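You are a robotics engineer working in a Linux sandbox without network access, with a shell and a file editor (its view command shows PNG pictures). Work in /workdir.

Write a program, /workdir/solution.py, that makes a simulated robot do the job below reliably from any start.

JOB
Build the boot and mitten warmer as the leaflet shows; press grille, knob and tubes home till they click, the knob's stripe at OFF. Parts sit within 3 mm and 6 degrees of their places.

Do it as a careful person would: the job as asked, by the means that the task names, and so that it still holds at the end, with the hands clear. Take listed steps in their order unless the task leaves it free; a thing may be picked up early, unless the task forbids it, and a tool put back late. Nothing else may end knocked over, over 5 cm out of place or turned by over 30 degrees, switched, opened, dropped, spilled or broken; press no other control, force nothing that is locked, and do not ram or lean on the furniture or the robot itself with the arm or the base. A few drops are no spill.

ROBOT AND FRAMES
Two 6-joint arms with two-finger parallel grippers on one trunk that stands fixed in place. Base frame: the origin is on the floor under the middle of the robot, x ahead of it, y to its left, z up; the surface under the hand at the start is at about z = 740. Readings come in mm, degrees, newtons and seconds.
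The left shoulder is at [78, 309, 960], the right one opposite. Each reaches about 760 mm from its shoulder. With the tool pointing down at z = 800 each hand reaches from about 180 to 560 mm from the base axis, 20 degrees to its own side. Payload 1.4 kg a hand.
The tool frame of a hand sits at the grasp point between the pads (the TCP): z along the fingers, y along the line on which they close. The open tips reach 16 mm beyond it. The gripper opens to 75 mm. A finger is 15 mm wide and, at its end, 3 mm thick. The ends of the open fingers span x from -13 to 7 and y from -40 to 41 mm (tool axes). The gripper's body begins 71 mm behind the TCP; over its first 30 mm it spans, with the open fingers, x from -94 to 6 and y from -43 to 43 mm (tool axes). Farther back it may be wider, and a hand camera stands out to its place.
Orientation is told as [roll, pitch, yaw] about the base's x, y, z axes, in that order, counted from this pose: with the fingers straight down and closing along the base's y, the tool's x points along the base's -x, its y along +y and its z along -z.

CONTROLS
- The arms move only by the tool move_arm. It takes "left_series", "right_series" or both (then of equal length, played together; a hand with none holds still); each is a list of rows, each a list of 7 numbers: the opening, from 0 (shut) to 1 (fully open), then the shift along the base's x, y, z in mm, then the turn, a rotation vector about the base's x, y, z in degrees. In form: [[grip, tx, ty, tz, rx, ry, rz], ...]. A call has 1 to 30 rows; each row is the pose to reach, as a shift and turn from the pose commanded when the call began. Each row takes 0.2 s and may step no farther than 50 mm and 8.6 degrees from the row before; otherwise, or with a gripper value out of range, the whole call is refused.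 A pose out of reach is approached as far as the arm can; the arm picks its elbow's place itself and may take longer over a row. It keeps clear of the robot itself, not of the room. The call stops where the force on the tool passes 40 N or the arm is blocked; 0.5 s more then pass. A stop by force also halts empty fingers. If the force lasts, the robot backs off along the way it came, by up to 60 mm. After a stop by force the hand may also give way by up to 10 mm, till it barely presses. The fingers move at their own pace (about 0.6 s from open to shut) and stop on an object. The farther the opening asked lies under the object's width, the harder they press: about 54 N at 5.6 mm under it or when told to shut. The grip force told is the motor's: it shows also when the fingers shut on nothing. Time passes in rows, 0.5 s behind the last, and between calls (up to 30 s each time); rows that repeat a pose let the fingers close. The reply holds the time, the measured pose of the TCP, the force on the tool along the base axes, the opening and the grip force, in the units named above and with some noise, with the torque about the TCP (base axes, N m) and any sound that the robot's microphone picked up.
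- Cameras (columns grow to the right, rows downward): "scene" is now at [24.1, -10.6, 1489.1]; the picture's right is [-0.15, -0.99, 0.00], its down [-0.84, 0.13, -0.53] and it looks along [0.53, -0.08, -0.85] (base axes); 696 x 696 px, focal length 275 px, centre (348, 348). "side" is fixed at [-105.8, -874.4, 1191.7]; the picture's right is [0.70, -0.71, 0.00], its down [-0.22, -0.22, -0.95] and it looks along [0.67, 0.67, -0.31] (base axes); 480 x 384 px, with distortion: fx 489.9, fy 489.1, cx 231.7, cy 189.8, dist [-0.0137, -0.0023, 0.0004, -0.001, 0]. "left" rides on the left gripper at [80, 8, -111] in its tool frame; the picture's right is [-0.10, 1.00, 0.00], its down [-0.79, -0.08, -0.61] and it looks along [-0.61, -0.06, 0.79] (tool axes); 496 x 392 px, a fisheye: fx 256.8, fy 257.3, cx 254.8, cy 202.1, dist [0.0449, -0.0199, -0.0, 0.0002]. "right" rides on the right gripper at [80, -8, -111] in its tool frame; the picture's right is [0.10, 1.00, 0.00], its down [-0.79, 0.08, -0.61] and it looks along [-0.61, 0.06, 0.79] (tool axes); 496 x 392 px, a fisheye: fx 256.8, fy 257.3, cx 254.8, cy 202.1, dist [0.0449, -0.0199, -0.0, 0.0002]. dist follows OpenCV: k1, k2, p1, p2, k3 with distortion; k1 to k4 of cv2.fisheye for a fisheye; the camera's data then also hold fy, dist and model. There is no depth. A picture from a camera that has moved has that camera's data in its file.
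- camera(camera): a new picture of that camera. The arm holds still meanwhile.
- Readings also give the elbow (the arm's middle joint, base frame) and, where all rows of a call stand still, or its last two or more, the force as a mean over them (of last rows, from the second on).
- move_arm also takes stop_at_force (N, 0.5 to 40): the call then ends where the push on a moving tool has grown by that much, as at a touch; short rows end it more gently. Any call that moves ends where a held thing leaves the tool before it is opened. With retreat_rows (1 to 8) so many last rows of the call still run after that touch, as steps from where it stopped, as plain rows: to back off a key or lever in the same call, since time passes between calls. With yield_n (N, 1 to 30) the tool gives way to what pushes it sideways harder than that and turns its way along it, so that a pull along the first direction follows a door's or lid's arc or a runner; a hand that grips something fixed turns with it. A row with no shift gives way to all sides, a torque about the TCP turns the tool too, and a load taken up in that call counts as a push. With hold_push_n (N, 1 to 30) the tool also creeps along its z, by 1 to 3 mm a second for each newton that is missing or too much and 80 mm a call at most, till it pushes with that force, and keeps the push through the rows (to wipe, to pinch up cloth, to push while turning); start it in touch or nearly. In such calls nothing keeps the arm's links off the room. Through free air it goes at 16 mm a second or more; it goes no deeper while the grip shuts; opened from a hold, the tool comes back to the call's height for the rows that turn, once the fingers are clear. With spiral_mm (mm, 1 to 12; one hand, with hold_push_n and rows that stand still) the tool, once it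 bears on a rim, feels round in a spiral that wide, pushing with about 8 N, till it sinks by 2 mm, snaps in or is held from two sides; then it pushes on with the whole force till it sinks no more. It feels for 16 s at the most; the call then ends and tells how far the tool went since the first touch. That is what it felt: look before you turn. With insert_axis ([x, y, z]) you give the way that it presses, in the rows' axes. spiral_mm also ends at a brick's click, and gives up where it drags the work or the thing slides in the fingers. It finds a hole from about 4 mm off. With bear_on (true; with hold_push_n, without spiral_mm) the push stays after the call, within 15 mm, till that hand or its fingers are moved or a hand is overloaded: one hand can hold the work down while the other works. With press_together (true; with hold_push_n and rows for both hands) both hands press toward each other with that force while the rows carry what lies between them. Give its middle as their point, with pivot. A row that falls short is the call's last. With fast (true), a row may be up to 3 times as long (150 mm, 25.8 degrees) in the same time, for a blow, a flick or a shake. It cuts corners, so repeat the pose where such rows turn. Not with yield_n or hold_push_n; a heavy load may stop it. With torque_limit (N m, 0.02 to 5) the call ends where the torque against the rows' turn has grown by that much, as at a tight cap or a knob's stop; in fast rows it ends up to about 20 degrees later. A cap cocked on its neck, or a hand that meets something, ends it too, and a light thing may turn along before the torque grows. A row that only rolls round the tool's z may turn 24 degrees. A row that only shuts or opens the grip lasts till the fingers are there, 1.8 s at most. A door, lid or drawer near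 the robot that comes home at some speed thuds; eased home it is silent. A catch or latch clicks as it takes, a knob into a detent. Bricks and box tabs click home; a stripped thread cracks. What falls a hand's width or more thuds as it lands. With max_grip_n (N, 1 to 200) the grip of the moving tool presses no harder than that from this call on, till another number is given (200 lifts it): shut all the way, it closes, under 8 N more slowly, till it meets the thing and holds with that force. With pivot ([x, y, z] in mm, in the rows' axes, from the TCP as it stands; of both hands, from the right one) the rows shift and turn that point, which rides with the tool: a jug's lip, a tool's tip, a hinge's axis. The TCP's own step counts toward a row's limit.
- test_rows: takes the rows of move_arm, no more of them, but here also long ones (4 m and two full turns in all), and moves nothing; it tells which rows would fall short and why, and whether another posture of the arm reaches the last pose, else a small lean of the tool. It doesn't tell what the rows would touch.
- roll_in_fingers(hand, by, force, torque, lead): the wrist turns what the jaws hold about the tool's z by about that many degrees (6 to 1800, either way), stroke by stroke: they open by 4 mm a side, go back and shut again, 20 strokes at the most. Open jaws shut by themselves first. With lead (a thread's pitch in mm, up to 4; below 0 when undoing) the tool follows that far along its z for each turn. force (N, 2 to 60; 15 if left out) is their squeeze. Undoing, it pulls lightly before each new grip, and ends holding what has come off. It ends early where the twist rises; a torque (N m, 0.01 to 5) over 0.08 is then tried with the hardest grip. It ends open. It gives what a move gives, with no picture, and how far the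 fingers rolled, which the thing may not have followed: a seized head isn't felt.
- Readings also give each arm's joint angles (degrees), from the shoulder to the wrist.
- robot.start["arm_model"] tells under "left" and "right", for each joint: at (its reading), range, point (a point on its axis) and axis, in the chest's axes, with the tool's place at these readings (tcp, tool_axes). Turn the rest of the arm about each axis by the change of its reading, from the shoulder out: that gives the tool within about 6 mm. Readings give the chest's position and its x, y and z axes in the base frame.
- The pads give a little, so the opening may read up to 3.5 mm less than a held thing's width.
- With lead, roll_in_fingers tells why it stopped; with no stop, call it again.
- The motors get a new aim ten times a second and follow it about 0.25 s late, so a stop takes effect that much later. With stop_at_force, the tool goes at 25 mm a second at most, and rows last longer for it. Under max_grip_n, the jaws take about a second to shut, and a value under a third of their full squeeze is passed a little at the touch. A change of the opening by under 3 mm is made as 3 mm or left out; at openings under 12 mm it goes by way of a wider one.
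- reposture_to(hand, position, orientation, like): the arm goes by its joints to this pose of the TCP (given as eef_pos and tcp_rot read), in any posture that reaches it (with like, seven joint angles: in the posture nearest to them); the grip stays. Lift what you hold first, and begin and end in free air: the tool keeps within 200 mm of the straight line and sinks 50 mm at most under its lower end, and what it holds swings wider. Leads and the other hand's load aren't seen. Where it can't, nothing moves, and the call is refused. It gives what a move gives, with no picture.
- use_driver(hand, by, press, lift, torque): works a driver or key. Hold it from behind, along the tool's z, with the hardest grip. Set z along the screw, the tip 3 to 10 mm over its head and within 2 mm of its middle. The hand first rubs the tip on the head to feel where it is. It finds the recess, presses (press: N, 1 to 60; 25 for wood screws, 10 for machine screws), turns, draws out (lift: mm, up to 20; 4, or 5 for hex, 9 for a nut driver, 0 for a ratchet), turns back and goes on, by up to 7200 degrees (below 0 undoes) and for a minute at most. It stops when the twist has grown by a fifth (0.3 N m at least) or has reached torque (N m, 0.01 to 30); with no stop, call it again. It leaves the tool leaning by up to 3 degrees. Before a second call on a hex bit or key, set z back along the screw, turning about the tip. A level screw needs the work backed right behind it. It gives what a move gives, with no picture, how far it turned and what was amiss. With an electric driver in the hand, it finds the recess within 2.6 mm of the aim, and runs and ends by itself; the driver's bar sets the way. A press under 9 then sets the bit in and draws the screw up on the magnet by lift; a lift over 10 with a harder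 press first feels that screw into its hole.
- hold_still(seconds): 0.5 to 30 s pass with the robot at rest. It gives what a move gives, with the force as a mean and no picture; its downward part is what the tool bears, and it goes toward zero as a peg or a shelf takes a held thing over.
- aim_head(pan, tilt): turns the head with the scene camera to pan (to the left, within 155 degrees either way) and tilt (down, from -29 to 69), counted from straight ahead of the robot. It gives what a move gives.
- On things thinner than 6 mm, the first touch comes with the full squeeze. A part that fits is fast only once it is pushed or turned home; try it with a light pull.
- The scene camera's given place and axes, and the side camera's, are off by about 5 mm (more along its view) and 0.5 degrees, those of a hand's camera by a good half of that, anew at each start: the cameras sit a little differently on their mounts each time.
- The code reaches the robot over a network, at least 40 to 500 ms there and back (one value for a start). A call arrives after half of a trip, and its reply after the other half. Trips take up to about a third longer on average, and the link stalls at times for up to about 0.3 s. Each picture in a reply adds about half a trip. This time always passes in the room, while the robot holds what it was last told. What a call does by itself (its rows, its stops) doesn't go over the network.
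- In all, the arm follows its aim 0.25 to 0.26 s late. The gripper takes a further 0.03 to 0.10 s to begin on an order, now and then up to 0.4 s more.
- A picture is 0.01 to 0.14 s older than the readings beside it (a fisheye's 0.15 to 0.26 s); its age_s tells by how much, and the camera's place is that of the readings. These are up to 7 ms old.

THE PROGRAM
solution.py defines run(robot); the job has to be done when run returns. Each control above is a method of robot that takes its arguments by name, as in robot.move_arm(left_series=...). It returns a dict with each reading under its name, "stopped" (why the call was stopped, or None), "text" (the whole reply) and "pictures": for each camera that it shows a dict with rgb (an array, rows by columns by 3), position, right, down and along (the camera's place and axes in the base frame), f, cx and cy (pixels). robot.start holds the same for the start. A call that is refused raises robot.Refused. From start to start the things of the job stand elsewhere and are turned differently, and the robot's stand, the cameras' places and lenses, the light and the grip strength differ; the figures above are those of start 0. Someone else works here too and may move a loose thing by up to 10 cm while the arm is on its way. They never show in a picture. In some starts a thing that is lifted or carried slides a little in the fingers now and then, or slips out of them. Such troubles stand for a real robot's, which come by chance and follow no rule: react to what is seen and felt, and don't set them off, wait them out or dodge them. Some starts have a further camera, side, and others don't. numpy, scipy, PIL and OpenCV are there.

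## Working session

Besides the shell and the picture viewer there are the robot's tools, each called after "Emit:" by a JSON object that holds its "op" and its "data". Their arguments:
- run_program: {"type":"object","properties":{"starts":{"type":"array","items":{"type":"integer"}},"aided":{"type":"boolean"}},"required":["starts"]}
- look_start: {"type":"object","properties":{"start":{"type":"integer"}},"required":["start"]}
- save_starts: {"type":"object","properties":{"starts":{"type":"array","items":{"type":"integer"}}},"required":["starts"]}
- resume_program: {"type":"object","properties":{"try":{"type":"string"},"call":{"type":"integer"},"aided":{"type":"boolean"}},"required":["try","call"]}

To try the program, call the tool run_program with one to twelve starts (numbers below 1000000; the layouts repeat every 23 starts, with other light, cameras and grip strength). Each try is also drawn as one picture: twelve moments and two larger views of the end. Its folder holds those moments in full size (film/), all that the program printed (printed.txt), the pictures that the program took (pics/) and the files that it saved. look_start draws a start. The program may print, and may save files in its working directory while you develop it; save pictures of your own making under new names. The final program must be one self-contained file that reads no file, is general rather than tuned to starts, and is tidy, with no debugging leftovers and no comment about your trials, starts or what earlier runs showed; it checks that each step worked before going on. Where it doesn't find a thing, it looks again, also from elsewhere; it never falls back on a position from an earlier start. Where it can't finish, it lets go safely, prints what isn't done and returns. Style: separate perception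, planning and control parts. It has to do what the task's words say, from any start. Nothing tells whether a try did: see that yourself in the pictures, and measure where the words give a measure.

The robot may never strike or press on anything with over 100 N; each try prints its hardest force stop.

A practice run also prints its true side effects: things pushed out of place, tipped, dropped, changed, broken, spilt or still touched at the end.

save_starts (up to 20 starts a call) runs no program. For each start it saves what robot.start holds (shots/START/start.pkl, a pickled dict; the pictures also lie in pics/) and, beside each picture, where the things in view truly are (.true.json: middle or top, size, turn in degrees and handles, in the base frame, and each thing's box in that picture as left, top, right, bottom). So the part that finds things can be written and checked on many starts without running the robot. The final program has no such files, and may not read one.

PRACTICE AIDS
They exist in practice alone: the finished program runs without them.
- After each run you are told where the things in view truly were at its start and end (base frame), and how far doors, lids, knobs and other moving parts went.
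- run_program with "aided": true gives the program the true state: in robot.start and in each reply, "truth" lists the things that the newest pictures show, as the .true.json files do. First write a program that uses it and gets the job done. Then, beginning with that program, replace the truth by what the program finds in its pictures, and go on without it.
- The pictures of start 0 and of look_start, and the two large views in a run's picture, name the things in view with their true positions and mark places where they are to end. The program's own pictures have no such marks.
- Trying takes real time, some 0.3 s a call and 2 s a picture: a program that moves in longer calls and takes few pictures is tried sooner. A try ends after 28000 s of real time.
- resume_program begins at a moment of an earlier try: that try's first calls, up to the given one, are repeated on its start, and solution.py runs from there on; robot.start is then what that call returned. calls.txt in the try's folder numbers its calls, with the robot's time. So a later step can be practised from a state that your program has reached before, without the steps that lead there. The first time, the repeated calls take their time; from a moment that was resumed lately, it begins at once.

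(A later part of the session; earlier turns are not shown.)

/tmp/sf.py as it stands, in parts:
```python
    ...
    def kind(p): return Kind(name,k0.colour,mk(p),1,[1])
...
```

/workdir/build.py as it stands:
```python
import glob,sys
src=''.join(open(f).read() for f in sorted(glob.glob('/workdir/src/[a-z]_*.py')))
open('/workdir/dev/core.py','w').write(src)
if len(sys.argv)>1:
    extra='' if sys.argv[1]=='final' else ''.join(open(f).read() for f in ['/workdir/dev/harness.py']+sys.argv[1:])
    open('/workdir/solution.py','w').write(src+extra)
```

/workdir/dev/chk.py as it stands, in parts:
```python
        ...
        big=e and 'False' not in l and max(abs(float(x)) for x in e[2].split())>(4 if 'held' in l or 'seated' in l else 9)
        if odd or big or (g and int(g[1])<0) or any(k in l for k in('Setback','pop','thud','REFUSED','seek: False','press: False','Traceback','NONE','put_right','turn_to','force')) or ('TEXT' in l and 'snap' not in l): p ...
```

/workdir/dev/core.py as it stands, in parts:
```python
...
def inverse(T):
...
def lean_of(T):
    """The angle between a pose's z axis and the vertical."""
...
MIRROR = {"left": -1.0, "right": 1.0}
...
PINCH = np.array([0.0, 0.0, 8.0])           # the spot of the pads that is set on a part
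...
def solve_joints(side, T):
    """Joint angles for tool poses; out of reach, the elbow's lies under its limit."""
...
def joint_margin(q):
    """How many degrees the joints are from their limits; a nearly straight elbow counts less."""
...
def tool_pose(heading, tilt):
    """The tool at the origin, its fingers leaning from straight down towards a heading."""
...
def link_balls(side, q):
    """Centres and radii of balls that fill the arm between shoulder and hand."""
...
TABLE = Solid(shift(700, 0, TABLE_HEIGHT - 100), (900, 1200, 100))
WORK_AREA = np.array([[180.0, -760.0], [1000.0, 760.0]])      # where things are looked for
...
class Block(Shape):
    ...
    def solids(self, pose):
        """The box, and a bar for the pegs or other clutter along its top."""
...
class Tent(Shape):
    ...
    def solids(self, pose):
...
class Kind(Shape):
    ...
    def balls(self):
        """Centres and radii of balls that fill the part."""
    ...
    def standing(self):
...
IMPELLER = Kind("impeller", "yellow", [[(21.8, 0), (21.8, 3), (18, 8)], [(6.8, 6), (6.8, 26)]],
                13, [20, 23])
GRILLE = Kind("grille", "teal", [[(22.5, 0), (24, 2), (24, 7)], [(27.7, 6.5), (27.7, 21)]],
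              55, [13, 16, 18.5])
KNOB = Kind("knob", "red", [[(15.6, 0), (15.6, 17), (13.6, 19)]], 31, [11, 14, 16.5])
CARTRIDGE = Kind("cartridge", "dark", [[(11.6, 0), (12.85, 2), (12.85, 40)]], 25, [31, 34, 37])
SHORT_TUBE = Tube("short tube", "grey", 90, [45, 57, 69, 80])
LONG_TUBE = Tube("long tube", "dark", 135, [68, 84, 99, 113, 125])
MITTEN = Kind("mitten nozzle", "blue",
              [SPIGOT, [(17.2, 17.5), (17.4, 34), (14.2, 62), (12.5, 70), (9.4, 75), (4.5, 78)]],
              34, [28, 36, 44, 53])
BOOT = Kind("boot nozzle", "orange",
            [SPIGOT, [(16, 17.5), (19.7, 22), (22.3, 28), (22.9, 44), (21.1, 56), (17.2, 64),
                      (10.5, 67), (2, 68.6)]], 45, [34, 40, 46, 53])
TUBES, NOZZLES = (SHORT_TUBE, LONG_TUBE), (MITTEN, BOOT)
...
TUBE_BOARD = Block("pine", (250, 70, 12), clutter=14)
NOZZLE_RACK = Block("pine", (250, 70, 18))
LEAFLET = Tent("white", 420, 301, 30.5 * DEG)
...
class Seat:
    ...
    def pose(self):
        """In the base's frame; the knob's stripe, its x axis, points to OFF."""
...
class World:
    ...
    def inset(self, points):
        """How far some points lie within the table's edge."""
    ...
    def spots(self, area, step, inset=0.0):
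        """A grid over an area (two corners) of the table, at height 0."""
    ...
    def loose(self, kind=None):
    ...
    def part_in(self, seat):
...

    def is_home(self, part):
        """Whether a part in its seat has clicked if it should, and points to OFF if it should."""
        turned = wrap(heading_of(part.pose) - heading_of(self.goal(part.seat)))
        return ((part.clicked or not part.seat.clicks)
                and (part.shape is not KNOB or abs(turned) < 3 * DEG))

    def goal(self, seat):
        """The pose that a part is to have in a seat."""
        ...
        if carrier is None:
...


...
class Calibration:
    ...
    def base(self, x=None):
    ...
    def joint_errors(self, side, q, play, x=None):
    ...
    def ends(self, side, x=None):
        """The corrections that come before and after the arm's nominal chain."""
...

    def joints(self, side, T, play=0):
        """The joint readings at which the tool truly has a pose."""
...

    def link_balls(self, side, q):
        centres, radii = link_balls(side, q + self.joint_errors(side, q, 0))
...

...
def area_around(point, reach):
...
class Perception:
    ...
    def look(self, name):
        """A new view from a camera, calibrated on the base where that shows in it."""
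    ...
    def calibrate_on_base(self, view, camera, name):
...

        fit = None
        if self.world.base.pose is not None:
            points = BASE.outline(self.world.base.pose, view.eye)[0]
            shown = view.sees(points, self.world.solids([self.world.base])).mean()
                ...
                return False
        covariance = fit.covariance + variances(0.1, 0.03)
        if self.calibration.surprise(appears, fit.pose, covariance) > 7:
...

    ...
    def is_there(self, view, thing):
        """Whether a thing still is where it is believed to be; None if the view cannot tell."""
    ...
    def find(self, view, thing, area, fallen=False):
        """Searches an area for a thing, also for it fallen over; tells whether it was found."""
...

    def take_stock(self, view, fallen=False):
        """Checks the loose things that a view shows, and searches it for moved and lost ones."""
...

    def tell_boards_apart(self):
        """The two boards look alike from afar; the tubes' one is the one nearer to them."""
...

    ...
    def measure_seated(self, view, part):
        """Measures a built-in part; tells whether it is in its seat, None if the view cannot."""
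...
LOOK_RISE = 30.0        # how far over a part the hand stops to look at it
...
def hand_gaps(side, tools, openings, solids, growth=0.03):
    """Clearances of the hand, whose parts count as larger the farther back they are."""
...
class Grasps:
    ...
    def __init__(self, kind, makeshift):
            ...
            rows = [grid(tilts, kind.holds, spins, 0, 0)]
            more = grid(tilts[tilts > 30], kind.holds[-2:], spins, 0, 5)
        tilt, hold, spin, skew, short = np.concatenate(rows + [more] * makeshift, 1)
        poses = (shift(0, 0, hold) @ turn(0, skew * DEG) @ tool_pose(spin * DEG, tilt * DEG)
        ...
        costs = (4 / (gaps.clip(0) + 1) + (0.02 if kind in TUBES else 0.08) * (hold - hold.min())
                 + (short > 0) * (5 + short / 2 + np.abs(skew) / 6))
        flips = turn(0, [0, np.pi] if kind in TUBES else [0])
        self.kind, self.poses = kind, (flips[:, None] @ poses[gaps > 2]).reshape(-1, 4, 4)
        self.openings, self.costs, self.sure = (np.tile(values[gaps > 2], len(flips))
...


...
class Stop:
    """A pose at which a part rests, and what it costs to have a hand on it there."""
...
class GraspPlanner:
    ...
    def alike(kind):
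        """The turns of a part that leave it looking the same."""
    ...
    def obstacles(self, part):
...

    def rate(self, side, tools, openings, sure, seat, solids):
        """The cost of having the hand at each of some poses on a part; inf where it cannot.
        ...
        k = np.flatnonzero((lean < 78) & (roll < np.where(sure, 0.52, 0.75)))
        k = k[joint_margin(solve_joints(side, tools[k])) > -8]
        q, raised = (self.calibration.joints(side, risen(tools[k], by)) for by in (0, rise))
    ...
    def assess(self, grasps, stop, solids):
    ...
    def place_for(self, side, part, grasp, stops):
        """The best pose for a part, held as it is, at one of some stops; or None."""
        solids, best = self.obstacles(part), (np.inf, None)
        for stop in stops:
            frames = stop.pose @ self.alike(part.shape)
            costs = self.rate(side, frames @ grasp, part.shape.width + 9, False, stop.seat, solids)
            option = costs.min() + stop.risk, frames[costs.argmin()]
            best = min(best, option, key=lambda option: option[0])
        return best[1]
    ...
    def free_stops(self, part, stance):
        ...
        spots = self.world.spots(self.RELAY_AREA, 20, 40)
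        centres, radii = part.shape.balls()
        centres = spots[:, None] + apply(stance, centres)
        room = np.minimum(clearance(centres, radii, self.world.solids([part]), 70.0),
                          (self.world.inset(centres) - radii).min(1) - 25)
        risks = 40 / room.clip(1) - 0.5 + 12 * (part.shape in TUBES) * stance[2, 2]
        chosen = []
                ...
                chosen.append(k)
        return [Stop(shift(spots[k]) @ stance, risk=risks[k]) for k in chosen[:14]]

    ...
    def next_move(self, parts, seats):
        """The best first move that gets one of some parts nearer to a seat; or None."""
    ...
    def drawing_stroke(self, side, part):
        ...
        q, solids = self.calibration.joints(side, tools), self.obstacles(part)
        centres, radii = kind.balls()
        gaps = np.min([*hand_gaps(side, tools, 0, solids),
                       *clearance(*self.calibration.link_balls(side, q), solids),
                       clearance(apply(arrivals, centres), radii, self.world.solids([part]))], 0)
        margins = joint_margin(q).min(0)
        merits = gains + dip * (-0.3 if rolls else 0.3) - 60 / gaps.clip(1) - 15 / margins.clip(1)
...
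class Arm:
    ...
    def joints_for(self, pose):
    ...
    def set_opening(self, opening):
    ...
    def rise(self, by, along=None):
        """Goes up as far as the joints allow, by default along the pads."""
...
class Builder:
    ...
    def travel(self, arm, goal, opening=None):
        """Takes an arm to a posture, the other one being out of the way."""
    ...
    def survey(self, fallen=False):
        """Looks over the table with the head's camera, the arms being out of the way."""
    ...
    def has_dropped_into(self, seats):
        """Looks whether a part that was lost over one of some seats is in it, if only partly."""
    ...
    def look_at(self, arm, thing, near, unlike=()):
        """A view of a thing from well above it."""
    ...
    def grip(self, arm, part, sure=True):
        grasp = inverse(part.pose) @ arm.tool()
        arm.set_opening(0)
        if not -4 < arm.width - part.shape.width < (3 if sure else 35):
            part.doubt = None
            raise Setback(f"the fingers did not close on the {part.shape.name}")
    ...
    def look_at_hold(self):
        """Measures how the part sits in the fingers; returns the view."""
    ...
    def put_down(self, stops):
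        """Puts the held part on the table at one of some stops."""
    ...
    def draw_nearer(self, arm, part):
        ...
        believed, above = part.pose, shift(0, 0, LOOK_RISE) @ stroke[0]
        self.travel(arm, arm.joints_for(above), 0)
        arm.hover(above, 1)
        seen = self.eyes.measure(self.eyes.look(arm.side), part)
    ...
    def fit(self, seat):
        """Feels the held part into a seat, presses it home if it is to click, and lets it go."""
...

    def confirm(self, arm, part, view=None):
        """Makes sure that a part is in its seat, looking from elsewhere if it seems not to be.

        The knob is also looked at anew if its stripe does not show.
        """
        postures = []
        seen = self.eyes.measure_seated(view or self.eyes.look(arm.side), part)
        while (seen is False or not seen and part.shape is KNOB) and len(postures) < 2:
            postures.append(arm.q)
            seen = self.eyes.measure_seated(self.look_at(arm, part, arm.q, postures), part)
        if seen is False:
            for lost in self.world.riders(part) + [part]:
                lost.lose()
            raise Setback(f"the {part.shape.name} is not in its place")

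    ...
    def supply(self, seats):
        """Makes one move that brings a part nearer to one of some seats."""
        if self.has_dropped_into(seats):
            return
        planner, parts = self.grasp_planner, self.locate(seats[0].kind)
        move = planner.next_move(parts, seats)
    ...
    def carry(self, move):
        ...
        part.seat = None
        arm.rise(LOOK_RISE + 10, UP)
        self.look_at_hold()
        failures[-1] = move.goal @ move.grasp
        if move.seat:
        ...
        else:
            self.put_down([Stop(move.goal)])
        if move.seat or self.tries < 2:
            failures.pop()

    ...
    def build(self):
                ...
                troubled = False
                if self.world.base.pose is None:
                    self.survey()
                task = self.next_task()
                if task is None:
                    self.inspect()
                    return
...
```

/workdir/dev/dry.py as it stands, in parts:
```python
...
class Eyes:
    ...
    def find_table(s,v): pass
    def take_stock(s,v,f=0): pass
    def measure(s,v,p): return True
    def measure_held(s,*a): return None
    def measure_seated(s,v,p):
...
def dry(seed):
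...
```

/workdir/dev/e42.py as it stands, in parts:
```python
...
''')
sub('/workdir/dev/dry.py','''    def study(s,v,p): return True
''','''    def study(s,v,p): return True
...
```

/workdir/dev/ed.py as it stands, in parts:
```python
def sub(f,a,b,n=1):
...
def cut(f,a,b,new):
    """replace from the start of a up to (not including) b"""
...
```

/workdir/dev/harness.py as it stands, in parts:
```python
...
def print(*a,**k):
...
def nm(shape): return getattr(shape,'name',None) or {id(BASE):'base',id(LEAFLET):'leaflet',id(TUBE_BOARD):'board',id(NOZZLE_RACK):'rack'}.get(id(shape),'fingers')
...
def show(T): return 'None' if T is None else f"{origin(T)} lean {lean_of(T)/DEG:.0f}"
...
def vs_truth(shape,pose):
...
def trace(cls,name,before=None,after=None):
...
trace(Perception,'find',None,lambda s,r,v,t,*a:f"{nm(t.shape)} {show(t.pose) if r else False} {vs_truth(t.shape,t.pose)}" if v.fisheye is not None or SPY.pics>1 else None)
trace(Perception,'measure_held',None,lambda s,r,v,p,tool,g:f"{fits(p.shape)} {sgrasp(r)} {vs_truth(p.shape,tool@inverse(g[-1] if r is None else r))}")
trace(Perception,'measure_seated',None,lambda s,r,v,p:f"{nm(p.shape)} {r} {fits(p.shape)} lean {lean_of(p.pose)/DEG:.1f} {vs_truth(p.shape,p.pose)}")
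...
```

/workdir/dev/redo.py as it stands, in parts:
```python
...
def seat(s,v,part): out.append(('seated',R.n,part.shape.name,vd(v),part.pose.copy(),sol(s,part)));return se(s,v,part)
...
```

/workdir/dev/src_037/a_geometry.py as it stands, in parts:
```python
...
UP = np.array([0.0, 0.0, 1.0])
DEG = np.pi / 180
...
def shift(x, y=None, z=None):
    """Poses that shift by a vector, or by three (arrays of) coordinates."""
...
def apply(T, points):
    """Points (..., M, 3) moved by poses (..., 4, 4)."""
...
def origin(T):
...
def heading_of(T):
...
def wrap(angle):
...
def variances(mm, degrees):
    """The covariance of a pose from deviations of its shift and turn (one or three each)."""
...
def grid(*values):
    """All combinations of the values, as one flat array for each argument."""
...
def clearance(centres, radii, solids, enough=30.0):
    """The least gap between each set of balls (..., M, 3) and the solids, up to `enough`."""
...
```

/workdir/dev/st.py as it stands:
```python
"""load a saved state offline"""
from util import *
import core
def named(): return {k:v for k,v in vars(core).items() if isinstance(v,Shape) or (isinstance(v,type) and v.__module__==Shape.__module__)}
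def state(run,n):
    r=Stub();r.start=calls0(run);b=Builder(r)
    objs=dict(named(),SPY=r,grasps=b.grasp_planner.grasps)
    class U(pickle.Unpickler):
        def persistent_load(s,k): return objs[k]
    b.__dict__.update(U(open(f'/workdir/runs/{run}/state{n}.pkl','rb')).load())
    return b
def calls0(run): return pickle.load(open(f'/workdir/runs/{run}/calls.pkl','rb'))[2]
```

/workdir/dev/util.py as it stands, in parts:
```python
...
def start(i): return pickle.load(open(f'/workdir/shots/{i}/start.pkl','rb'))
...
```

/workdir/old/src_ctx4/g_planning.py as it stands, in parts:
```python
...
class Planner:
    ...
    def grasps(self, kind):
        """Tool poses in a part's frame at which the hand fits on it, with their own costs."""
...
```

```bash
cd /workdir/dev && cp -r ../src src_043 && cat ed.py && cat > e52.py <<'E'
from ed import *
cut('f','    def take_stock(self, view, fallen=False):','    def tell_boards_apart(self):','''    def movables(self):
        """The things that are not built in; those that are easier to tell come first."""
        order = (LEAFLET, IMPELLER, KNOB, MITTEN, BOOT, GRILLE, SHORT_TUBE, LONG_TUBE, CARTRIDGE,
                 NOZZLE_RACK, TUBE_BOARD)
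        return sorted(self.world.fixtures + self.world.loose(), key=lambda t: order.index(t.shape))

    def follow_moves(self, view):
        """Checks the loose things that a view shows, and searches it for those that have moved."""
        moved = {thing: thing.pose for thing in self.movables() if thing.pose is not None
                 and (view.fisheye is None or np.linalg.norm(origin(thing.pose) - view.eye) < 380)
                 and self.is_there(view, thing) is False}
        for thing in moved:
            thing.pose = None
        for thing, believed in moved.items():
            if not self.find(view, thing, area_around(origin(believed), 130), True):
                thing.pose = believed

    def take_stock(self, view, fallen=False):
        """Brings the loose things up to date with a view, and searches it for lost ones."""
        self.follow_moves(view)
        for thing in self.movables():
            if thing.pose is None and (view.fisheye is None or isinstance(thing.shape, Kind)):
                nearby = thing.last_place is not None and self.find(
                    view, thing, area_around(thing.last_place, 150), True)
                if not nearby:
                    self.find(view, thing, WORK_AREA, fallen)
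        if view.fisheye is None:
            self.tell_boards_apart()

''')
sub('f',"covariance = fit.covariance + variances(0.1, 0.03)","covariance = fit.covariance + (variances(0.1, 0.03) if name in MIRROR else variances(2, 0.4))")
sub('i','''        if self.has_dropped_into(seats):
            return
        planner, parts''','''        self.survey()
        if self.has_dropped_into(seats):
            return
        planner, parts''')
sub('i','''                if self.world.base.pose is None:
                    self.survey()
''','')
sub('i','''        arm.rise(LOOK_RISE + 10, UP)
        self.look_at_hold()
''','''        arm.rise(LOOK_RISE + 10, UP)
        self.eyes.follow_moves(self.look_at_hold())
''')
sub('i','''        else:
            self.put_down([Stop(move.goal)])
''','''        else:
            self.eyes.follow_moves(self.eyes.look("scene"))
            self.put_down([Stop(move.goal)])
''')
sub('i','''        self.travel(arm, arm.joints_for(above), 0)
''','''        arm.set_opening(0)
        self.travel(arm, arm.joints_for(above))
''')
cut('i','    def confirm(self, arm, part, view=None):','        if seen is False:\n            for lost','''    def confirm(self, arm, part, view=None):
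        """Makes sure that a part is in its seat, looking from elsewhere if it seems not to be.

        The knob is also looked at anew unless its stripe is seen to be at OFF.
        """
        def in_doubt():
            return seen is False or part.shape is KNOB and not (seen and self.world.at_off(part))

        postures = []
        seen = self.eyes.measure_seated(view or self.eyes.look(arm.side), part)
        while in_doubt() and len(postures) < 2:
            postures.append(arm.q)
            seen = self.eyes.measure_seated(self.look_at(arm, part, arm.q, postures), part)
''')
cut('c','    def is_home(self, part):','    def goal(self, seat):','''    def at_off(self, knob):
        return abs(wrap(heading_of(knob.pose) - heading_of(self.goal(knob.seat)))) < 3 * DEG

    def is_home(self, part):
        """Whether a part in its seat has clicked if it should, and points to OFF if it should."""
        return ((part.clicked or not part.seat.clicks)
                and (part.shape is not KNOB or self.at_off(part)))

''')
sub('g','''            more = grid(tilts[tilts > 30], kind.holds[-2:], spins, 0, 5)
''','''            holds = [*kind.holds[-2:], *kind.holds[-1] + np.array([5, 9] * (kind in NOZZLES))]
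            more = grid(tilts[tilts > 30], holds, spins, 0, 5)
''')
sub('g','''        solids, best = self.obstacles(part), (np.inf, None)
        for stop in stops:
            frames = stop.pose @ self.alike(part.shape)
''','''        solids, best = self.obstacles(part), (np.inf, None)
        for stop in stops:
            if not stop.seat and self.room_for(part, stop.pose) < 3:
                continue
            frames = stop.pose @ self.alike(part.shape)
''')
sub('g','''    def rate(self, side, tools''','''    def room_for(self, part, poses):
        """How far a part would be from all other things at some poses."""
        centres, radii = part.shape.balls()
        return clearance(apply(poses, centres), radii, self.world.solids([part]), 70.0)

    def rate(self, side, tools''')
sub('g','''        centres, radii = part.shape.balls()
        centres = spots[:, None] + apply(stance, centres)
        room = np.minimum(clearance(centres, radii, self.world.solids([part]), 70.0),
                          (self.world.inset(centres) - radii).min(1) - 25)
''','''        poses, (centres, radii) = shift(spots) @ stance, part.shape.balls()
        room = np.minimum(self.room_for(part, poses),
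                          (self.world.inset(apply(poses, centres)) - radii).min(1) - 25)
''')
sub('g',"return [Stop(shift(spots[k]) @ stance, risk=risks[k]) for k in chosen[:14]]","return [Stop(poses[k], risk=risks[k]) for k in chosen[:14]]")
sub('g','''        centres, radii = kind.balls()
        gaps = np.min([*hand_gaps(side, tools, 0, solids),
                       *clearance(*self.calibration.link_balls(side, q), solids),
                       clearance(apply(arrivals, centres), radii, self.world.solids([part]))], 0)
''','''        gaps = np.min([*hand_gaps(side, tools, 0, solids), self.room_for(part, arrivals),
                       *clearance(*self.calibration.link_balls(side, q), solids)], 0)
''')
E
python e52.py && cd .. && awk 'length>100' src/*.py; grep -n "def clearance" -A22 src/a_geometry.py
```

```text
def sub(f,a,b,n=1):
    f=f if '/' in f else [x for x in __import__('glob').glob('/workdir/src/*.py') if x.split('/')[-1].startswith(f)][0]
    s=open(f).read();assert s.count(a)>=1,(f,a);assert n==0 or s.count(a)==n,(f,a,s.count(a));open(f,'w').write(s.replace(a,b))
def cut(f,a,b,new):
    """replace from the start of a up to (not including) b"""
    f=f if '/' in f else [x for x in __import__('glob').glob('/workdir/src/*.py') if x.split('/')[-1].startswith(f)][0]
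    s=open(f).read();assert s.count(a)==1,(f,a,s.count(a));i=s.index(a);j=s.index(b,i+len(a)) if b else len(s);open(f,'w').write(s[:i]+new+s[j:])
        covariance = fit.covariance + (variances(0.1, 0.03) if name in MIRROR else variances(2, 0.4))
198:def clearance(centres, radii, solids, enough=30.0):
199-    """The least gap between each set of balls (..., M, 3) and the solids, up to `enough`."""
200-    radii = np.broadcast_to(radii, centres.shape[:-1]).ravel()
201-    points = centres.reshape(-1, 3)
202-    gaps = np.full(len(points), enough)
203-    lowest = points[:, 2] - radii - enough
204-    for solid in solids:
205-        low, high = solid.bounds
206-        near = np.flatnonzero(lowest < high[2])
207-        for k in (0, 1):
208-            reach = radii[near] + enough + (high[k] - low[k]) / 2
209-            near = near[np.abs(points[near, k] - (high[k] + low[k]) / 2) < reach]
210-        if len(near):
211-            gaps[near] = np.minimum(gaps[near], solid.distance(points[near]) - radii[near])
212-    return gaps.reshape(centres.shape[:-1]).min(-1)
```

```bash
cd /workdir/dev && cat > e53.py <<'E'
from ed import *
sub('f','''        covariance = fit.covariance + (variances(0.1, 0.03) if name in MIRROR else variances(2, 0.4))
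''','''        covariance = fit.covariance + (variances(2, 0.4) if mere_check else variances(0.1, 0.03))
''')
sub('f','''        fit = None
        if self.world.base.pose is not None:
''','''        fit, mere_check = None, name == "scene" and self.world.base.pose is not None
        if self.world.base.pose is not None:
''')
sub('/workdir/dev/harness.py',"trace(Perception,'measure_held'","trace(Perception,'is_there',None,lambda s,r,v,t:f'{nm(t.shape)} False {show(t.pose)} {vs_truth(t.shape,t.pose)}' if r is False else None)\ntrace(Perception,'measure_held'")
sub('/workdir/dev/dry.py',"    def take_stock(s,v,f=0): pass\n","    def take_stock(s,v,f=0): pass\n    def follow_moves(s,v): pass\n")
sub('/workdir/dev/chk.py',"'put_right','turn_to','force')","'put_right','turn_to','force','is_there','find: ')")
E
python e53.py && cd .. && python build.py dev/full.py && cd dev && cat > e54.py <<'E'
from st import *
for n in (414,417,420,423,426,429,432):
    b=state('043_start400',n);p=b.world.loose(BOOT)[0];gp=b.grasp_planner
    seats=[s for s in b.steps[-1] if not b.world.part_in(s)]
    m=gp.next_move([p],seats)
    print(n,origin(p.pose),m and (m.cost,m.sure,origin(m.grasp@shift(PINCH))[2]+34.3,180-lean_of(m.start@m.grasp)/DEG,b.calibration.joints('right',m.start@m.grasp)[2]/DEG,origin(m.goal)))
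E
python e54.py; python dry.py 0 6
```

```text
414 [ 810.09 -375.69  774.32] (np.float64(33.595045256137105), np.False_, np.float64(63.50352899752137), np.float64(72.49739219313032), np.float64(45.16067763474253), array([480. , 180. , 774.3]))
417 [ 810.23 -377.71  773.82] (np.float64(34.336186706151786), np.False_, np.float64(63.50352899752137), np.float64(72.63956232655661), np.float64(45.17444217657754), array([480. , 180. , 774.3]))
420 [ 811.76 -377.51  772.6 ] None
423 [ 809.15 -376.    774.6 ] (np.float64(30.680071786674596), np.False_, np.float64(63.71010071662835), np.float64(72.22433216772372), np.float64(47.11813812083485), array([480. , 180. , 774.3]))
426 [ 808.07 -375.86  775.16] None
429 [ 807.08 -376.27  775.94] None
432 [ 807.4  -376.1   775.89] None
0 ok base [563.   4.] -90 moves 17 cpu 64 shoL16, lonL*24, 
1 ok base [546.  54.] -89 moves 15 cpu 31  
2 ok base [ 505. -120.] -90 moves 15 cpu 38  
3 ok base [410. -79.] 141 moves 15 cpu 68 shoL16, 
4 ok base [577. 133.] -35 moves 17 cpu 43 mitR*22, lonL20, booR*24, 
5 ok base [ 485. -141.] -90 moves 15 cpu 26  
```

```bash
cd /workdir/dev && cat > e54.py <<'E'
from st import *
for n in (414,420,426,429,432):
    b=state('043_start400',n);p=b.world.loose(BOOT)[0];gp=b.grasp_planner
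    seats=[s for s in b.steps[-1] if not b.world.part_in(s)]
    G=gp.grasps(BOOT,True);so=gp.obstacles(p)
    first=gp.assess(G,Stop(p.pose),so)
    ok=np.flatnonzero(np.isfinite(first.costs[1]))
    print(n,origin(p.pose),p.pose[:3,2],len(ok))
    for k in ok[np.argsort(first.costs[1][ok])][:6]:
        T=first.frames[1,k]@G.poses[k]
        print('   cost',first.costs[1,k].round(1),'tilt',(180-lean_of(G.poses[k])/DEG).round(1),'tcp',origin(G.poses[k]),'elbow',b.calibration.joints('right',T)[2]/DEG,'gap',hand_gaps('right',T,G.openings[k],so),'upright gap',hand_gaps('right',shift(400,0,0)@BOOT.standing()@G.poses[k],G.openings[k],[TABLE]))
print(BOOT.standing())
E
python e54.py
```

```text
414 [ 810.09 -375.69  774.32] [ 0. -0.  1.] 1
   cost 16.0 tilt 72.5 tcp [-12.4    0.    31.61] elbow 45.16067763474253 gap 0.2844720022694691 upright gap 1.6697237645769292
420 [ 811.76 -377.51  772.6 ] [-0.01  0.    1.  ] 0
426 [ 808.07 -375.86  775.16] [-0.06 -0.01  1.  ] 0
429 [ 807.08 -376.27  775.94] [-0.06 -0.02  1.  ] 0
432 [ 807.4  -376.1   775.89] [-0.06 -0.02  1.  ] 0
[[  1.    0.    0.    0. ]
 [  0.    1.    0.    0. ]
 [  0.    0.    1.  774.3]
 [  0.    0.    0.    1. ]]
```

```bash
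cd /workdir/dev && cat > e54.py <<'E'
from st import *
b=state('043_start400',420);p=b.world.loose(BOOT)[0];gp=b.grasp_planner;cal=b.calibration;so=gp.obstacles(p)
for hold in (53,58,62):
  for tilt in (62.5,65,67.5,70,72.5):
    head=np.arange(-30,31,7.5)
    T=shift(origin(p.pose))@shift(0,0,hold-BOOT.length/2)@tool_pose(head*DEG,tilt*DEG)@shift(0,0,-13)
    print(hold,tilt,'elbow',(cal.joints('right',T)[:,2]/DEG).round(),'gap',hand_gaps('right',T,54.5,so).round(1),'nom',joint_margin(solve_joints('right',T)).round()[2:5],gp.rate('right',T,54.5,False,None,so).round()[2:5])
E
python e54.py
```

```text
53 62.5 elbow [14. 14. 22. 27. 25. 14. 14. 14. 14.] gap [ 9.1  4.   1.9  0.7  0.6  0.9  2.9  8.  16.5] nom [-12. -12. -12.] [inf inf inf]
53 65 elbow [14. 23. 33. 36. 35. 29. 14. 14. 14.] gap [ 6.7 -0.1 -3.8 -5.3 -5.8 -4.6 -0.8  6.  11.5] nom [-12. -12. -12.] [inf inf inf]
53 67.5 elbow [14. 33. 40. 42. 41. 36. 25. 14. 14.] gap [ 4.6 -0.1 -4.8 -6.8 -6.6 -4.8 -0.3  4.6  4.6] nom [-12. -12. -12.] [inf inf inf]
53 70 elbow [26. 39. 44. 46. 45. 42. 33. 14. 14.] gap [-2.3 -2.3 -5.7 -7.2 -8.  -6.5 -2.3 -2.3 -2.3] nom [-12.  -3.  -6.] [inf inf inf]
53 72.5 elbow [33. 43. 48. 50. 49. 45. 38. 19. 14.] gap [-9. -9. -9. -9. -9. -9. -9. -9. -9.] nom [-0.  1.  1.] [inf inf inf]
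58 62.5 elbow [14. 14. 22. 27. 25. 14. 14. 14. 14.] gap [12.5  8.3  6.5  5.6  5.5  5.8  7.2 11.4 18.9] nom [-12. -12. -12.] [inf inf inf]
58 65 elbow [14. 24. 33. 36. 35. 29. 14. 14. 14.] gap [ 8.8  3.1  0.5 -0.9 -1.2 -0.5  2.1  7.8 16.5] nom [-12. -12. -12.] [inf inf inf]
58 67.5 elbow [14. 33. 40. 42. 41. 37. 26. 14. 14.] gap [ 7.4  0.3 -4.  -5.7 -6.1 -4.4 -0.1  6.9  9.6] nom [-12. -12. -12.] [inf inf inf]
58 70 elbow [27. 39. 45. 47. 46. 42. 34. 14. 14.] gap [ 2.7  1.3 -3.2 -5.2 -4.9 -3.1 -0.   2.7  2.7] nom [-12.  -2.  -5.] [inf inf inf]
58 72.5 elbow [34. 43. 48. 50. 49. 46. 39. 21. 14.] gap [-4.  -4.  -5.  -7.1 -7.  -5.3 -4.  -4.  -4. ] nom [0. 1. 1.] [inf inf inf]
62 62.5 elbow [14. 14. 22. 27. 25. 14. 14. 14. 14.] gap [15.6 12.  10.3  9.6  9.5  9.7 10.9 14.4 20. ] nom [-12. -12. -12.] [inf inf inf]
62 65 elbow [14. 24. 34. 36. 35. 29. 14. 14. 14.] gap [11.1  6.2  4.2  2.9  2.7  3.2  5.2 10.1 18.2] nom [-12. -12. -12.] [inf inf inf]
62 67.5 elbow [14. 34. 40. 42. 41. 37. 26. 14. 14.] gap [ 8.5  2.1 -1.4 -2.8 -3.3 -2.2  1.4  7.8 13.6] nom [-12. -12. -12.] [inf inf inf]
62 70 elbow [28. 39. 45. 47. 46. 42. 34. 14. 14.] gap [ 6.7  1.4 -3.2 -5.1 -4.9 -3.1  1.4  6.7  6.7] nom [-12.  -1.  -4.] [inf inf inf]
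62 72.5 elbow [34. 44. 48. 50. 49. 46. 39. 22. 14.] gap [-0.  -0.  -3.2 -4.7 -5.4 -4.1 -0.2 -0.  -0. ] nom [0. 2. 1.] [inf inf inf]
```

```bash
cd /workdir/dev && cat > e55.py <<'E'
from ed import *
cut('d','    def joints(self, side, T, play=0):','    def link_balls(self, side, q):','''    def true_joints(self, side, T):
        before, after = self.ends(side)
        return solve_joints(side, inverse(before) @ T @ inverse(after))

    def joints(self, side, T, play=0):
        """The joint readings at which the tool truly has a pose."""
        q = self.true_joints(side, T)
        return q - self.joint_errors(side, q, play)

''')
sub('g',"k = k[joint_margin(solve_joints(side, tools[k])) > -8]","k = k[joint_margin(self.calibration.true_joints(side, tools[k])) > -8]")
E
python e55.py && cd .. && python build.py dev/full.py && cd dev && cat > e54.py <<'E'
from st import *
for n in (414,417,420,423,426,429,432):
    b=state('043_start400',n);p=b.world.loose(BOOT)[0];gp=b.grasp_planner
    seats=[s for s in b.steps[-1] if not b.world.part_in(s)]
    m=gp.next_move([p],seats)
    print(n,origin(p.pose),m and np.array((m.cost,m.sure,origin(m.grasp@shift(PINCH))[2]+34.3,180-lean_of(m.start@m.grasp)/DEG,b.calibration.joints('right',m.start@m.grasp)[2]/DEG,*origin(m.goal))))
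E
python e54.py; grep -n "solve_joints" ../src/*.py; sed -n 410,416p ../runs/043_start400/calls.txt
```

```text
414 [ 810.09 -375.69  774.32] [ 22.13   0.    64.11  65.    38.42 480.   180.   774.3 ]
417 [ 810.23 -377.71  773.82] [ 22.66   0.    64.11  65.13  38.45 480.   180.   774.3 ]
420 [ 811.76 -377.51  772.6 ] [ 25.16   0.    64.11  65.79  36.33 480.   180.   774.3 ]
423 [ 809.15 -376.    774.6 ] [ 21.43   0.    64.31  64.98  40.5  480.   180.   774.3 ]
426 [ 808.07 -375.86  775.16] [ 21.29   0.    64.5   63.18  37.3  480.   180.   774.3 ]
429 [ 807.08 -376.27  775.94] [ 20.62   0.    64.5   63.45  39.18 480.   180.   774.3 ]
432 [ 807.4  -376.1   775.89] [ 20.67   0.    64.5   63.51  39.07 480.   180.   774.3 ]
../src/b_robot.py:53:def solve_joints(side, T):
../src/d_calibration.py:63:        return solve_joints(side, inverse(before) @ T @ inverse(after))
../src/h_control.py:29:        q = solve_joints(self.side, pose @ POINTING_DOWN)
410 894.2 s move_arm
411 895.5 s move_arm
412 897.1 s move_arm
413 898.5 s hold_still
414 898.9 s camera
415 902.8 s move_arm
416 904.1 s hold_still
```

```bash
cd /workdir && echo "RESUME='/workdir/runs/043_start400/state414.pkl'" > dev/res.py && python build.py dev/res.py
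```

```text
(no output)
```

Emit:
{"op": "resume_program", "data": {"try": "043_start400", "call": 414, "aided": true}}

```text
start 400: the program ran to its end; ended at 1077 s after 82 calls; force stops 0; side effects: none; picture: runs/044_start400/film.png
truly, at the start (base frame, mm): blower base middle [547.0, -76.0, 773.0], turned -93.0 degrees; fan impeller middle [408.0, -107.0, 753.0], turned -18.0 degrees; charcoal cartridge middle [722.0, -227.0, 760.0], turned -108.0 degrees; charcoal cartridge middle [450.0, -487.0, 760.0], turned -6.0 degrees; boot nozzle middle [474.0, -382.0, 774.0], turned -150.0 degrees; mitten nozzle middle [453.0, -292.0, 779.0], turned 48.0 degrees; mitten nozzle middle [386.0, -396.0, 779.0], turned -75.0 degrees; boot nozzle middle [794.0, -370.0, 774.0], turned 26.0 degrees; long air tube middle [495.0, 311.0, 756.0], turned 23.0 degrees; short air tube middle [538.0, 194.0, 763.0], turned -74.0 degrees; short air tube middle [513.0, 132.0, 756.0], turned 54.0 degrees; long air tube middle [617.0, 302.0, 768.0], turned 63.0 degrees; fan grille middle [411.0, 195.0, 750.0], turned -44.0 degrees; timer knob middle [460.0, -540.0, 749.0], turned 45.0 degrees; nozzle rack middle [600.0, -370.0, 749.0], turned -90.0 degrees; tube board middle [600.0, 245.0, 753.0], turned -94.0 degrees
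truly, at the end (base frame, mm): blower base middle [547.0, -76.0, 773.0], turned -93.0 degrees; fan impeller middle [518.0, 20.0, 788.0], turned 23.0 degrees; charcoal cartridge middle [514.0, -55.0, 795.0], turned -149.0 degrees; charcoal cartridge middle [511.0, -110.0, 795.0], turned 36.0 degrees; boot nozzle middle [580.0, -188.0, 927.0], turned -96.0 degrees; mitten nozzle middle [587.0, -41.0, 886.0], turned 37.0 degrees; mitten nozzle middle [583.0, -115.0, 886.0], turned 19.0 degrees; boot nozzle middle [590.0, 33.0, 927.0], turned 28.0 degrees; long air tube middle [591.0, 33.0, 843.0], turned -133.0 degrees; short air tube middle [587.0, -41.0, 820.0], turned 15.0 degrees; short air tube middle [583.0, -115.0, 820.0], turned 175.0 degrees; long air tube middle [579.0, -189.0, 843.0], turned -173.0 degrees; fan grille middle [518.0, 21.0, 799.0], turned 88.0 degrees; timer knob middle [508.0, -179.0, 805.0], turned -93.0 degrees
[425 923s] Setback: the fingers did not close on the boot nozzle.
[436 945s] Setback: the boot nozzle is not as expected.
[496 1076s] UNDONE [] real 209s cpu 17s pics 20
```

```bash
cd /workdir && cut -c1-200 runs/044_start400/log.txt | head -70
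```

```text
[414   899] supply ======== boot nozzle (real 0s, 0 pics)
[414   899]  survey 
[416   903]   look: scene base True sup 1.00 vis 0.65 moved 1.3mm 0.3d surprise 0.7 
[416   903]  survey: lost: [] 
[416   903]  next_move: boot nozzle right cost 22.1 sure False from [ 810. -376.  774.] lean 65 roll 0 to [480. 180. 774.] lean 65 hold 30 open 54 
[419   910]  look: right base False  
[419   910]  measure: boot nozzle True sup 0.90 vis 1.00 moved 3.1mm 0.0d [ 807.3 -376.8  775. ] lean 0 ERR [-1.8 -2.3  1. ] tilt est 0 true 0 
[419   910]  next_move: boot nozzle right cost 21.2 sure False from [ 807. -377.  775.] lean 65 roll -0 to [480. 180. 774.] lean 65 hold 30 open 54 
[423   918]  look: right base False  
[423   918]  measure: boot nozzle True sup 0.74 vis 1.00 moved 4.0mm 0.2d [ 809.9 -374.2  773.4] lean 0 ERR [ 0.8  0.2 -0.6] tilt est 0 true 0 
[425   923] Setback: the fingers did not close on the boot nozzle.
[425   923] clear_hands 
[427   926] supply ======== boot nozzle (real 26s, 3 pics)
[427   926]  survey 
[429   931]   look: scene base True sup 1.00 vis 0.65 moved 1.1mm 0.2d surprise 0.5 
[429   931]  survey: lost: [] 
[429   931]  next_move: boot nozzle right cost 26.5 sure False from [ 810. -374.  773.] lean 65 roll -0 to [440. 160. 774.] lean 65 hold 30 open 54 
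[432   937]  look: right base False  
[432   937]  measure: boot nozzle True sup 0.97 vis 1.00 moved 2.5mm 0.1d [ 811.8 -375.8  773.5] lean 0 ERR [ 0.7 -1.4 -0.5] tilt est 0 true 0 
[432   937]  next_move: boot nozzle right cost 27.1 sure False from [ 812. -376.  773.] lean 65 roll -0 to [440. 160. 774.] lean 65 hold 30 open 54 
[436   945]  look: right base False  
[436   945]  measure: boot nozzle False sup 0.18 vis 1.00 moved 17.2mm 0.0d [ 811.8 -375.8  773.5] lean 0 ERR [-2.3 83.6 -0.5] tilt est 0 true 0 
[436   945] Setback: the boot nozzle is not as expected.
[436   945] clear_hands 
[437   948] supply ======== boot nozzle (real 46s, 6 pics)
[437   948]  survey 
[439   952]   look: scene base True sup 1.00 vis 0.65 moved 0.8mm 0.2d surprise 0.5 
[439   952]   is_there: boot nozzle False [ 811.8 -375.8  773.5] lean 0 ERR [-2.3 83.6 -0.5] tilt est 0 true 0 
[439   952]   find: boot nozzle [ 813.4 -459.6  774.3] lean 0 ERR [-0.4 -0.1  0.3] tilt est 0 true 0 
[439   952]  survey: lost: [] 
[439   952]  next_move: boot nozzle right cost 33.1 sure False from [ 813. -460.  774.] lean 73 roll 0 to [460. 160. 774.] lean 73 hold 29 open 54 cpu 3s
[442   961]  look: right base False  
[442   961]  measure: boot nozzle True sup 0.87 vis 1.00 moved 0.9mm 0.2d [ 814.2 -459.8  774. ] lean 0 ERR [ 0.4 -0.3  0. ] tilt est 0 true 0 
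[442   961]  next_move: boot nozzle right cost 35.5 sure False from [ 814. -460.  774.] lean 70 roll -0 to [460. 160. 774.] lean 70 hold 29 open 54 
[442   961]  drawing_stroke: None 
[446   970]  look: right base False  
[446   970]  measure: boot nozzle True sup 0.83 vis 1.00 moved 0.8mm 0.1d [ 813.7 -460.4  773.9] lean 0 ERR [-0.  -1.  -0.1] tilt est 0 true 0 
[450   980]  grip: width 41.6 at [22.5  0.  23.1] ax -69.6 -0.0 
[453   984]  look: right base False  
[453   984]  measure_held: sup 0.77 vis 0.86 moved 0.2mm 0.9d at [22.4  0.1 23.1] ax -70.5 -0.1 ERR [ 0.3 -0.9 -0.2] tilt est 2 true 1 
[454   984]  look: scene base True sup 1.00 vis 0.65 moved 0.8mm 0.2d surprise 0.5 
[454   984]  put_down 
[454   984]   route: right 118 min gap 20 
[458   994]   look: right base False  
[458   994]   measure_held: sup 0.81 vis 0.87 moved 3.9mm 3.0d at [26.3  0.5 23. ] ax -72.4 -1.2 ERR [0.1 1.1 1.1] tilt est 2 true 5 
[463  1004]   let_go:  
[463  1004] supply ======== boot nozzle (real 119s, 12 pics)
[463  1004]  survey 
[463  1004]   route: right 147 min gap 15 
[465  1011]   look: scene base True sup 1.00 vis 0.65 moved 0.7mm 0.2d surprise 0.4 
[465  1011]  survey: lost: [] 
[465  1011]  next_move: boot nozzle left cost 3.0 sure True from [460. 162. 774.] lean 42 roll 0 to (-111.0, 38.0) lean 43 hold -0 open 57 
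[465  1011]  route: left 101 min gap 46 
[468  1019]  look: left base True sup 0.97 vis 0.32 moved 0.9mm 0.3d surprise 1.1 
[468  1019]  measure: boot nozzle True sup 0.85 vis 1.00 moved 2.9mm 0.1d [457.8 159.8 775.5] lean 0 ERR [-0.   0.2  1.5] tilt est 0 true 0 
[468  1019]  next_move: boot nozzle left cost 3.0 sure True from [458. 160. 775.] lean 42 roll 0 to (-111.0, 38.0) lean 43 hold -0 open 57 
[472  1028]  look: left base False  
[472  1028]  measure: boot nozzle True sup 0.73 vis 1.00 moved 1.0mm 0.7d [458.6 159.5 775. ] lean 1 ERR [ 0.8 -0.1  1. ] tilt est 1 true 0 
[474  1034]  grip: width 43.6 at [-1.  -0.   8.2] ax -42.2 -0.0 
[477  1037]  look: left base False  
[477  1037]  measure_held: sup 0.92 vis 0.58 moved 1.0mm 1.3d at [-0.3 -0.1  7.5] ax -40.9 0.0 ERR [ 0.3 -0.3  0.7] tilt est 2 true 1 
[477  1037]  fit 
[481  1044]   look: left base True sup 0.93 vis 0.43 moved 0.5mm 0.2d surprise 0.7 
[481  1044]   measure_held: sup 0.85 vis 0.57 moved 1.9mm 0.6d at [0.  0.2 6.6] ax -42.8 -0.0 ERR [-0.2  0.2  0.2] tilt est 3 true 3 
[481  1044]   measure_seated: long tube True sup 0.92 vis 0.36 moved 0.5mm 0.3d lean 0.3 ERR [ 0.2 -0.3 -0.5] tilt est 0 true 0 
[483  1050]   steer: aim [0. 0.] F 0.0 h -4.5 circ 0 -> [ -2.   -0.3 -10.4] w 43.6 
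[484  1052]   steer: aim [-2.  -0.3] F 0.0 h -12.5 circ 0 -> [ -1.7  -0.2 -17. ] w 43.6 
[484  1052]   mount: seek: True 
[486  1056]   let_go:  
[488  1057]   look: left base True sup 0.96 vis 0.36 moved 0.8mm 0.2d surprise 1.0 
```

```bash
cd /workdir/dev && cat > e56.py <<'E'
from ed import *
sub('g',"np.array([5, 9] * (kind in NOZZLES))]","np.array([4, 8] * (kind in NOZZLES))]")
sub('g',"""                 + (short > 0) * (5 + short / 2 + np.abs(skew) / 6))
""","""                 + (short > 0) * (5 + short / 2 + np.abs(skew) / 6)
                 + 0.6 * (hold - kind.holds[-1]).clip(0))
""")
sub('i',"""        if not -4 < arm.width - part.shape.width < (3 if sure else 35):
""","""        least, most = part.shape.width + np.array([-4, 3] if sure else [-min(7, part.shape.radius), 35])
        if not least < arm.width < most:
""")
sub('i',"""        least, most = part.shape.width + np.array([-4, 3] if sure else [-min(7, part.shape.radius), 35])
""","""        least, most = part.shape.width + np.array([-4, 3] if sure else [-6, 35])
""")
E
python e56.py && cd .. && python build.py dev/full.py && awk 'length>100' src/*.py; cd dev; python e54.py
```

```text
414 [ 810.09 -375.69  774.32] [ 27.53   0.    63.11  65.    38.4  480.   180.   774.3 ]
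417 [ 810.23 -377.71  773.82] [ 28.39   0.    63.11  65.14  35.85 480.   180.   774.3 ]
420 [ 811.76 -377.51  772.6 ] [ 30.81   0.    62.71  70.77  41.22 480.   180.   774.3 ]
423 [ 809.15 -376.    774.6 ] [ 26.14   0.    55.5   62.48  32.68 480.   180.   774.3 ]
426 [ 808.07 -375.86  775.16] [ 24.29   0.    59.5   63.18  36.94 480.   180.   774.3 ]
429 [ 807.08 -376.27  775.94] [ 23.62   0.    59.5   63.45  38.82 480.   180.   774.3 ]
432 [ 807.4  -376.1   775.89] [ 23.74   0.    59.5   63.51  38.7  480.   180.   774.3 ]
```

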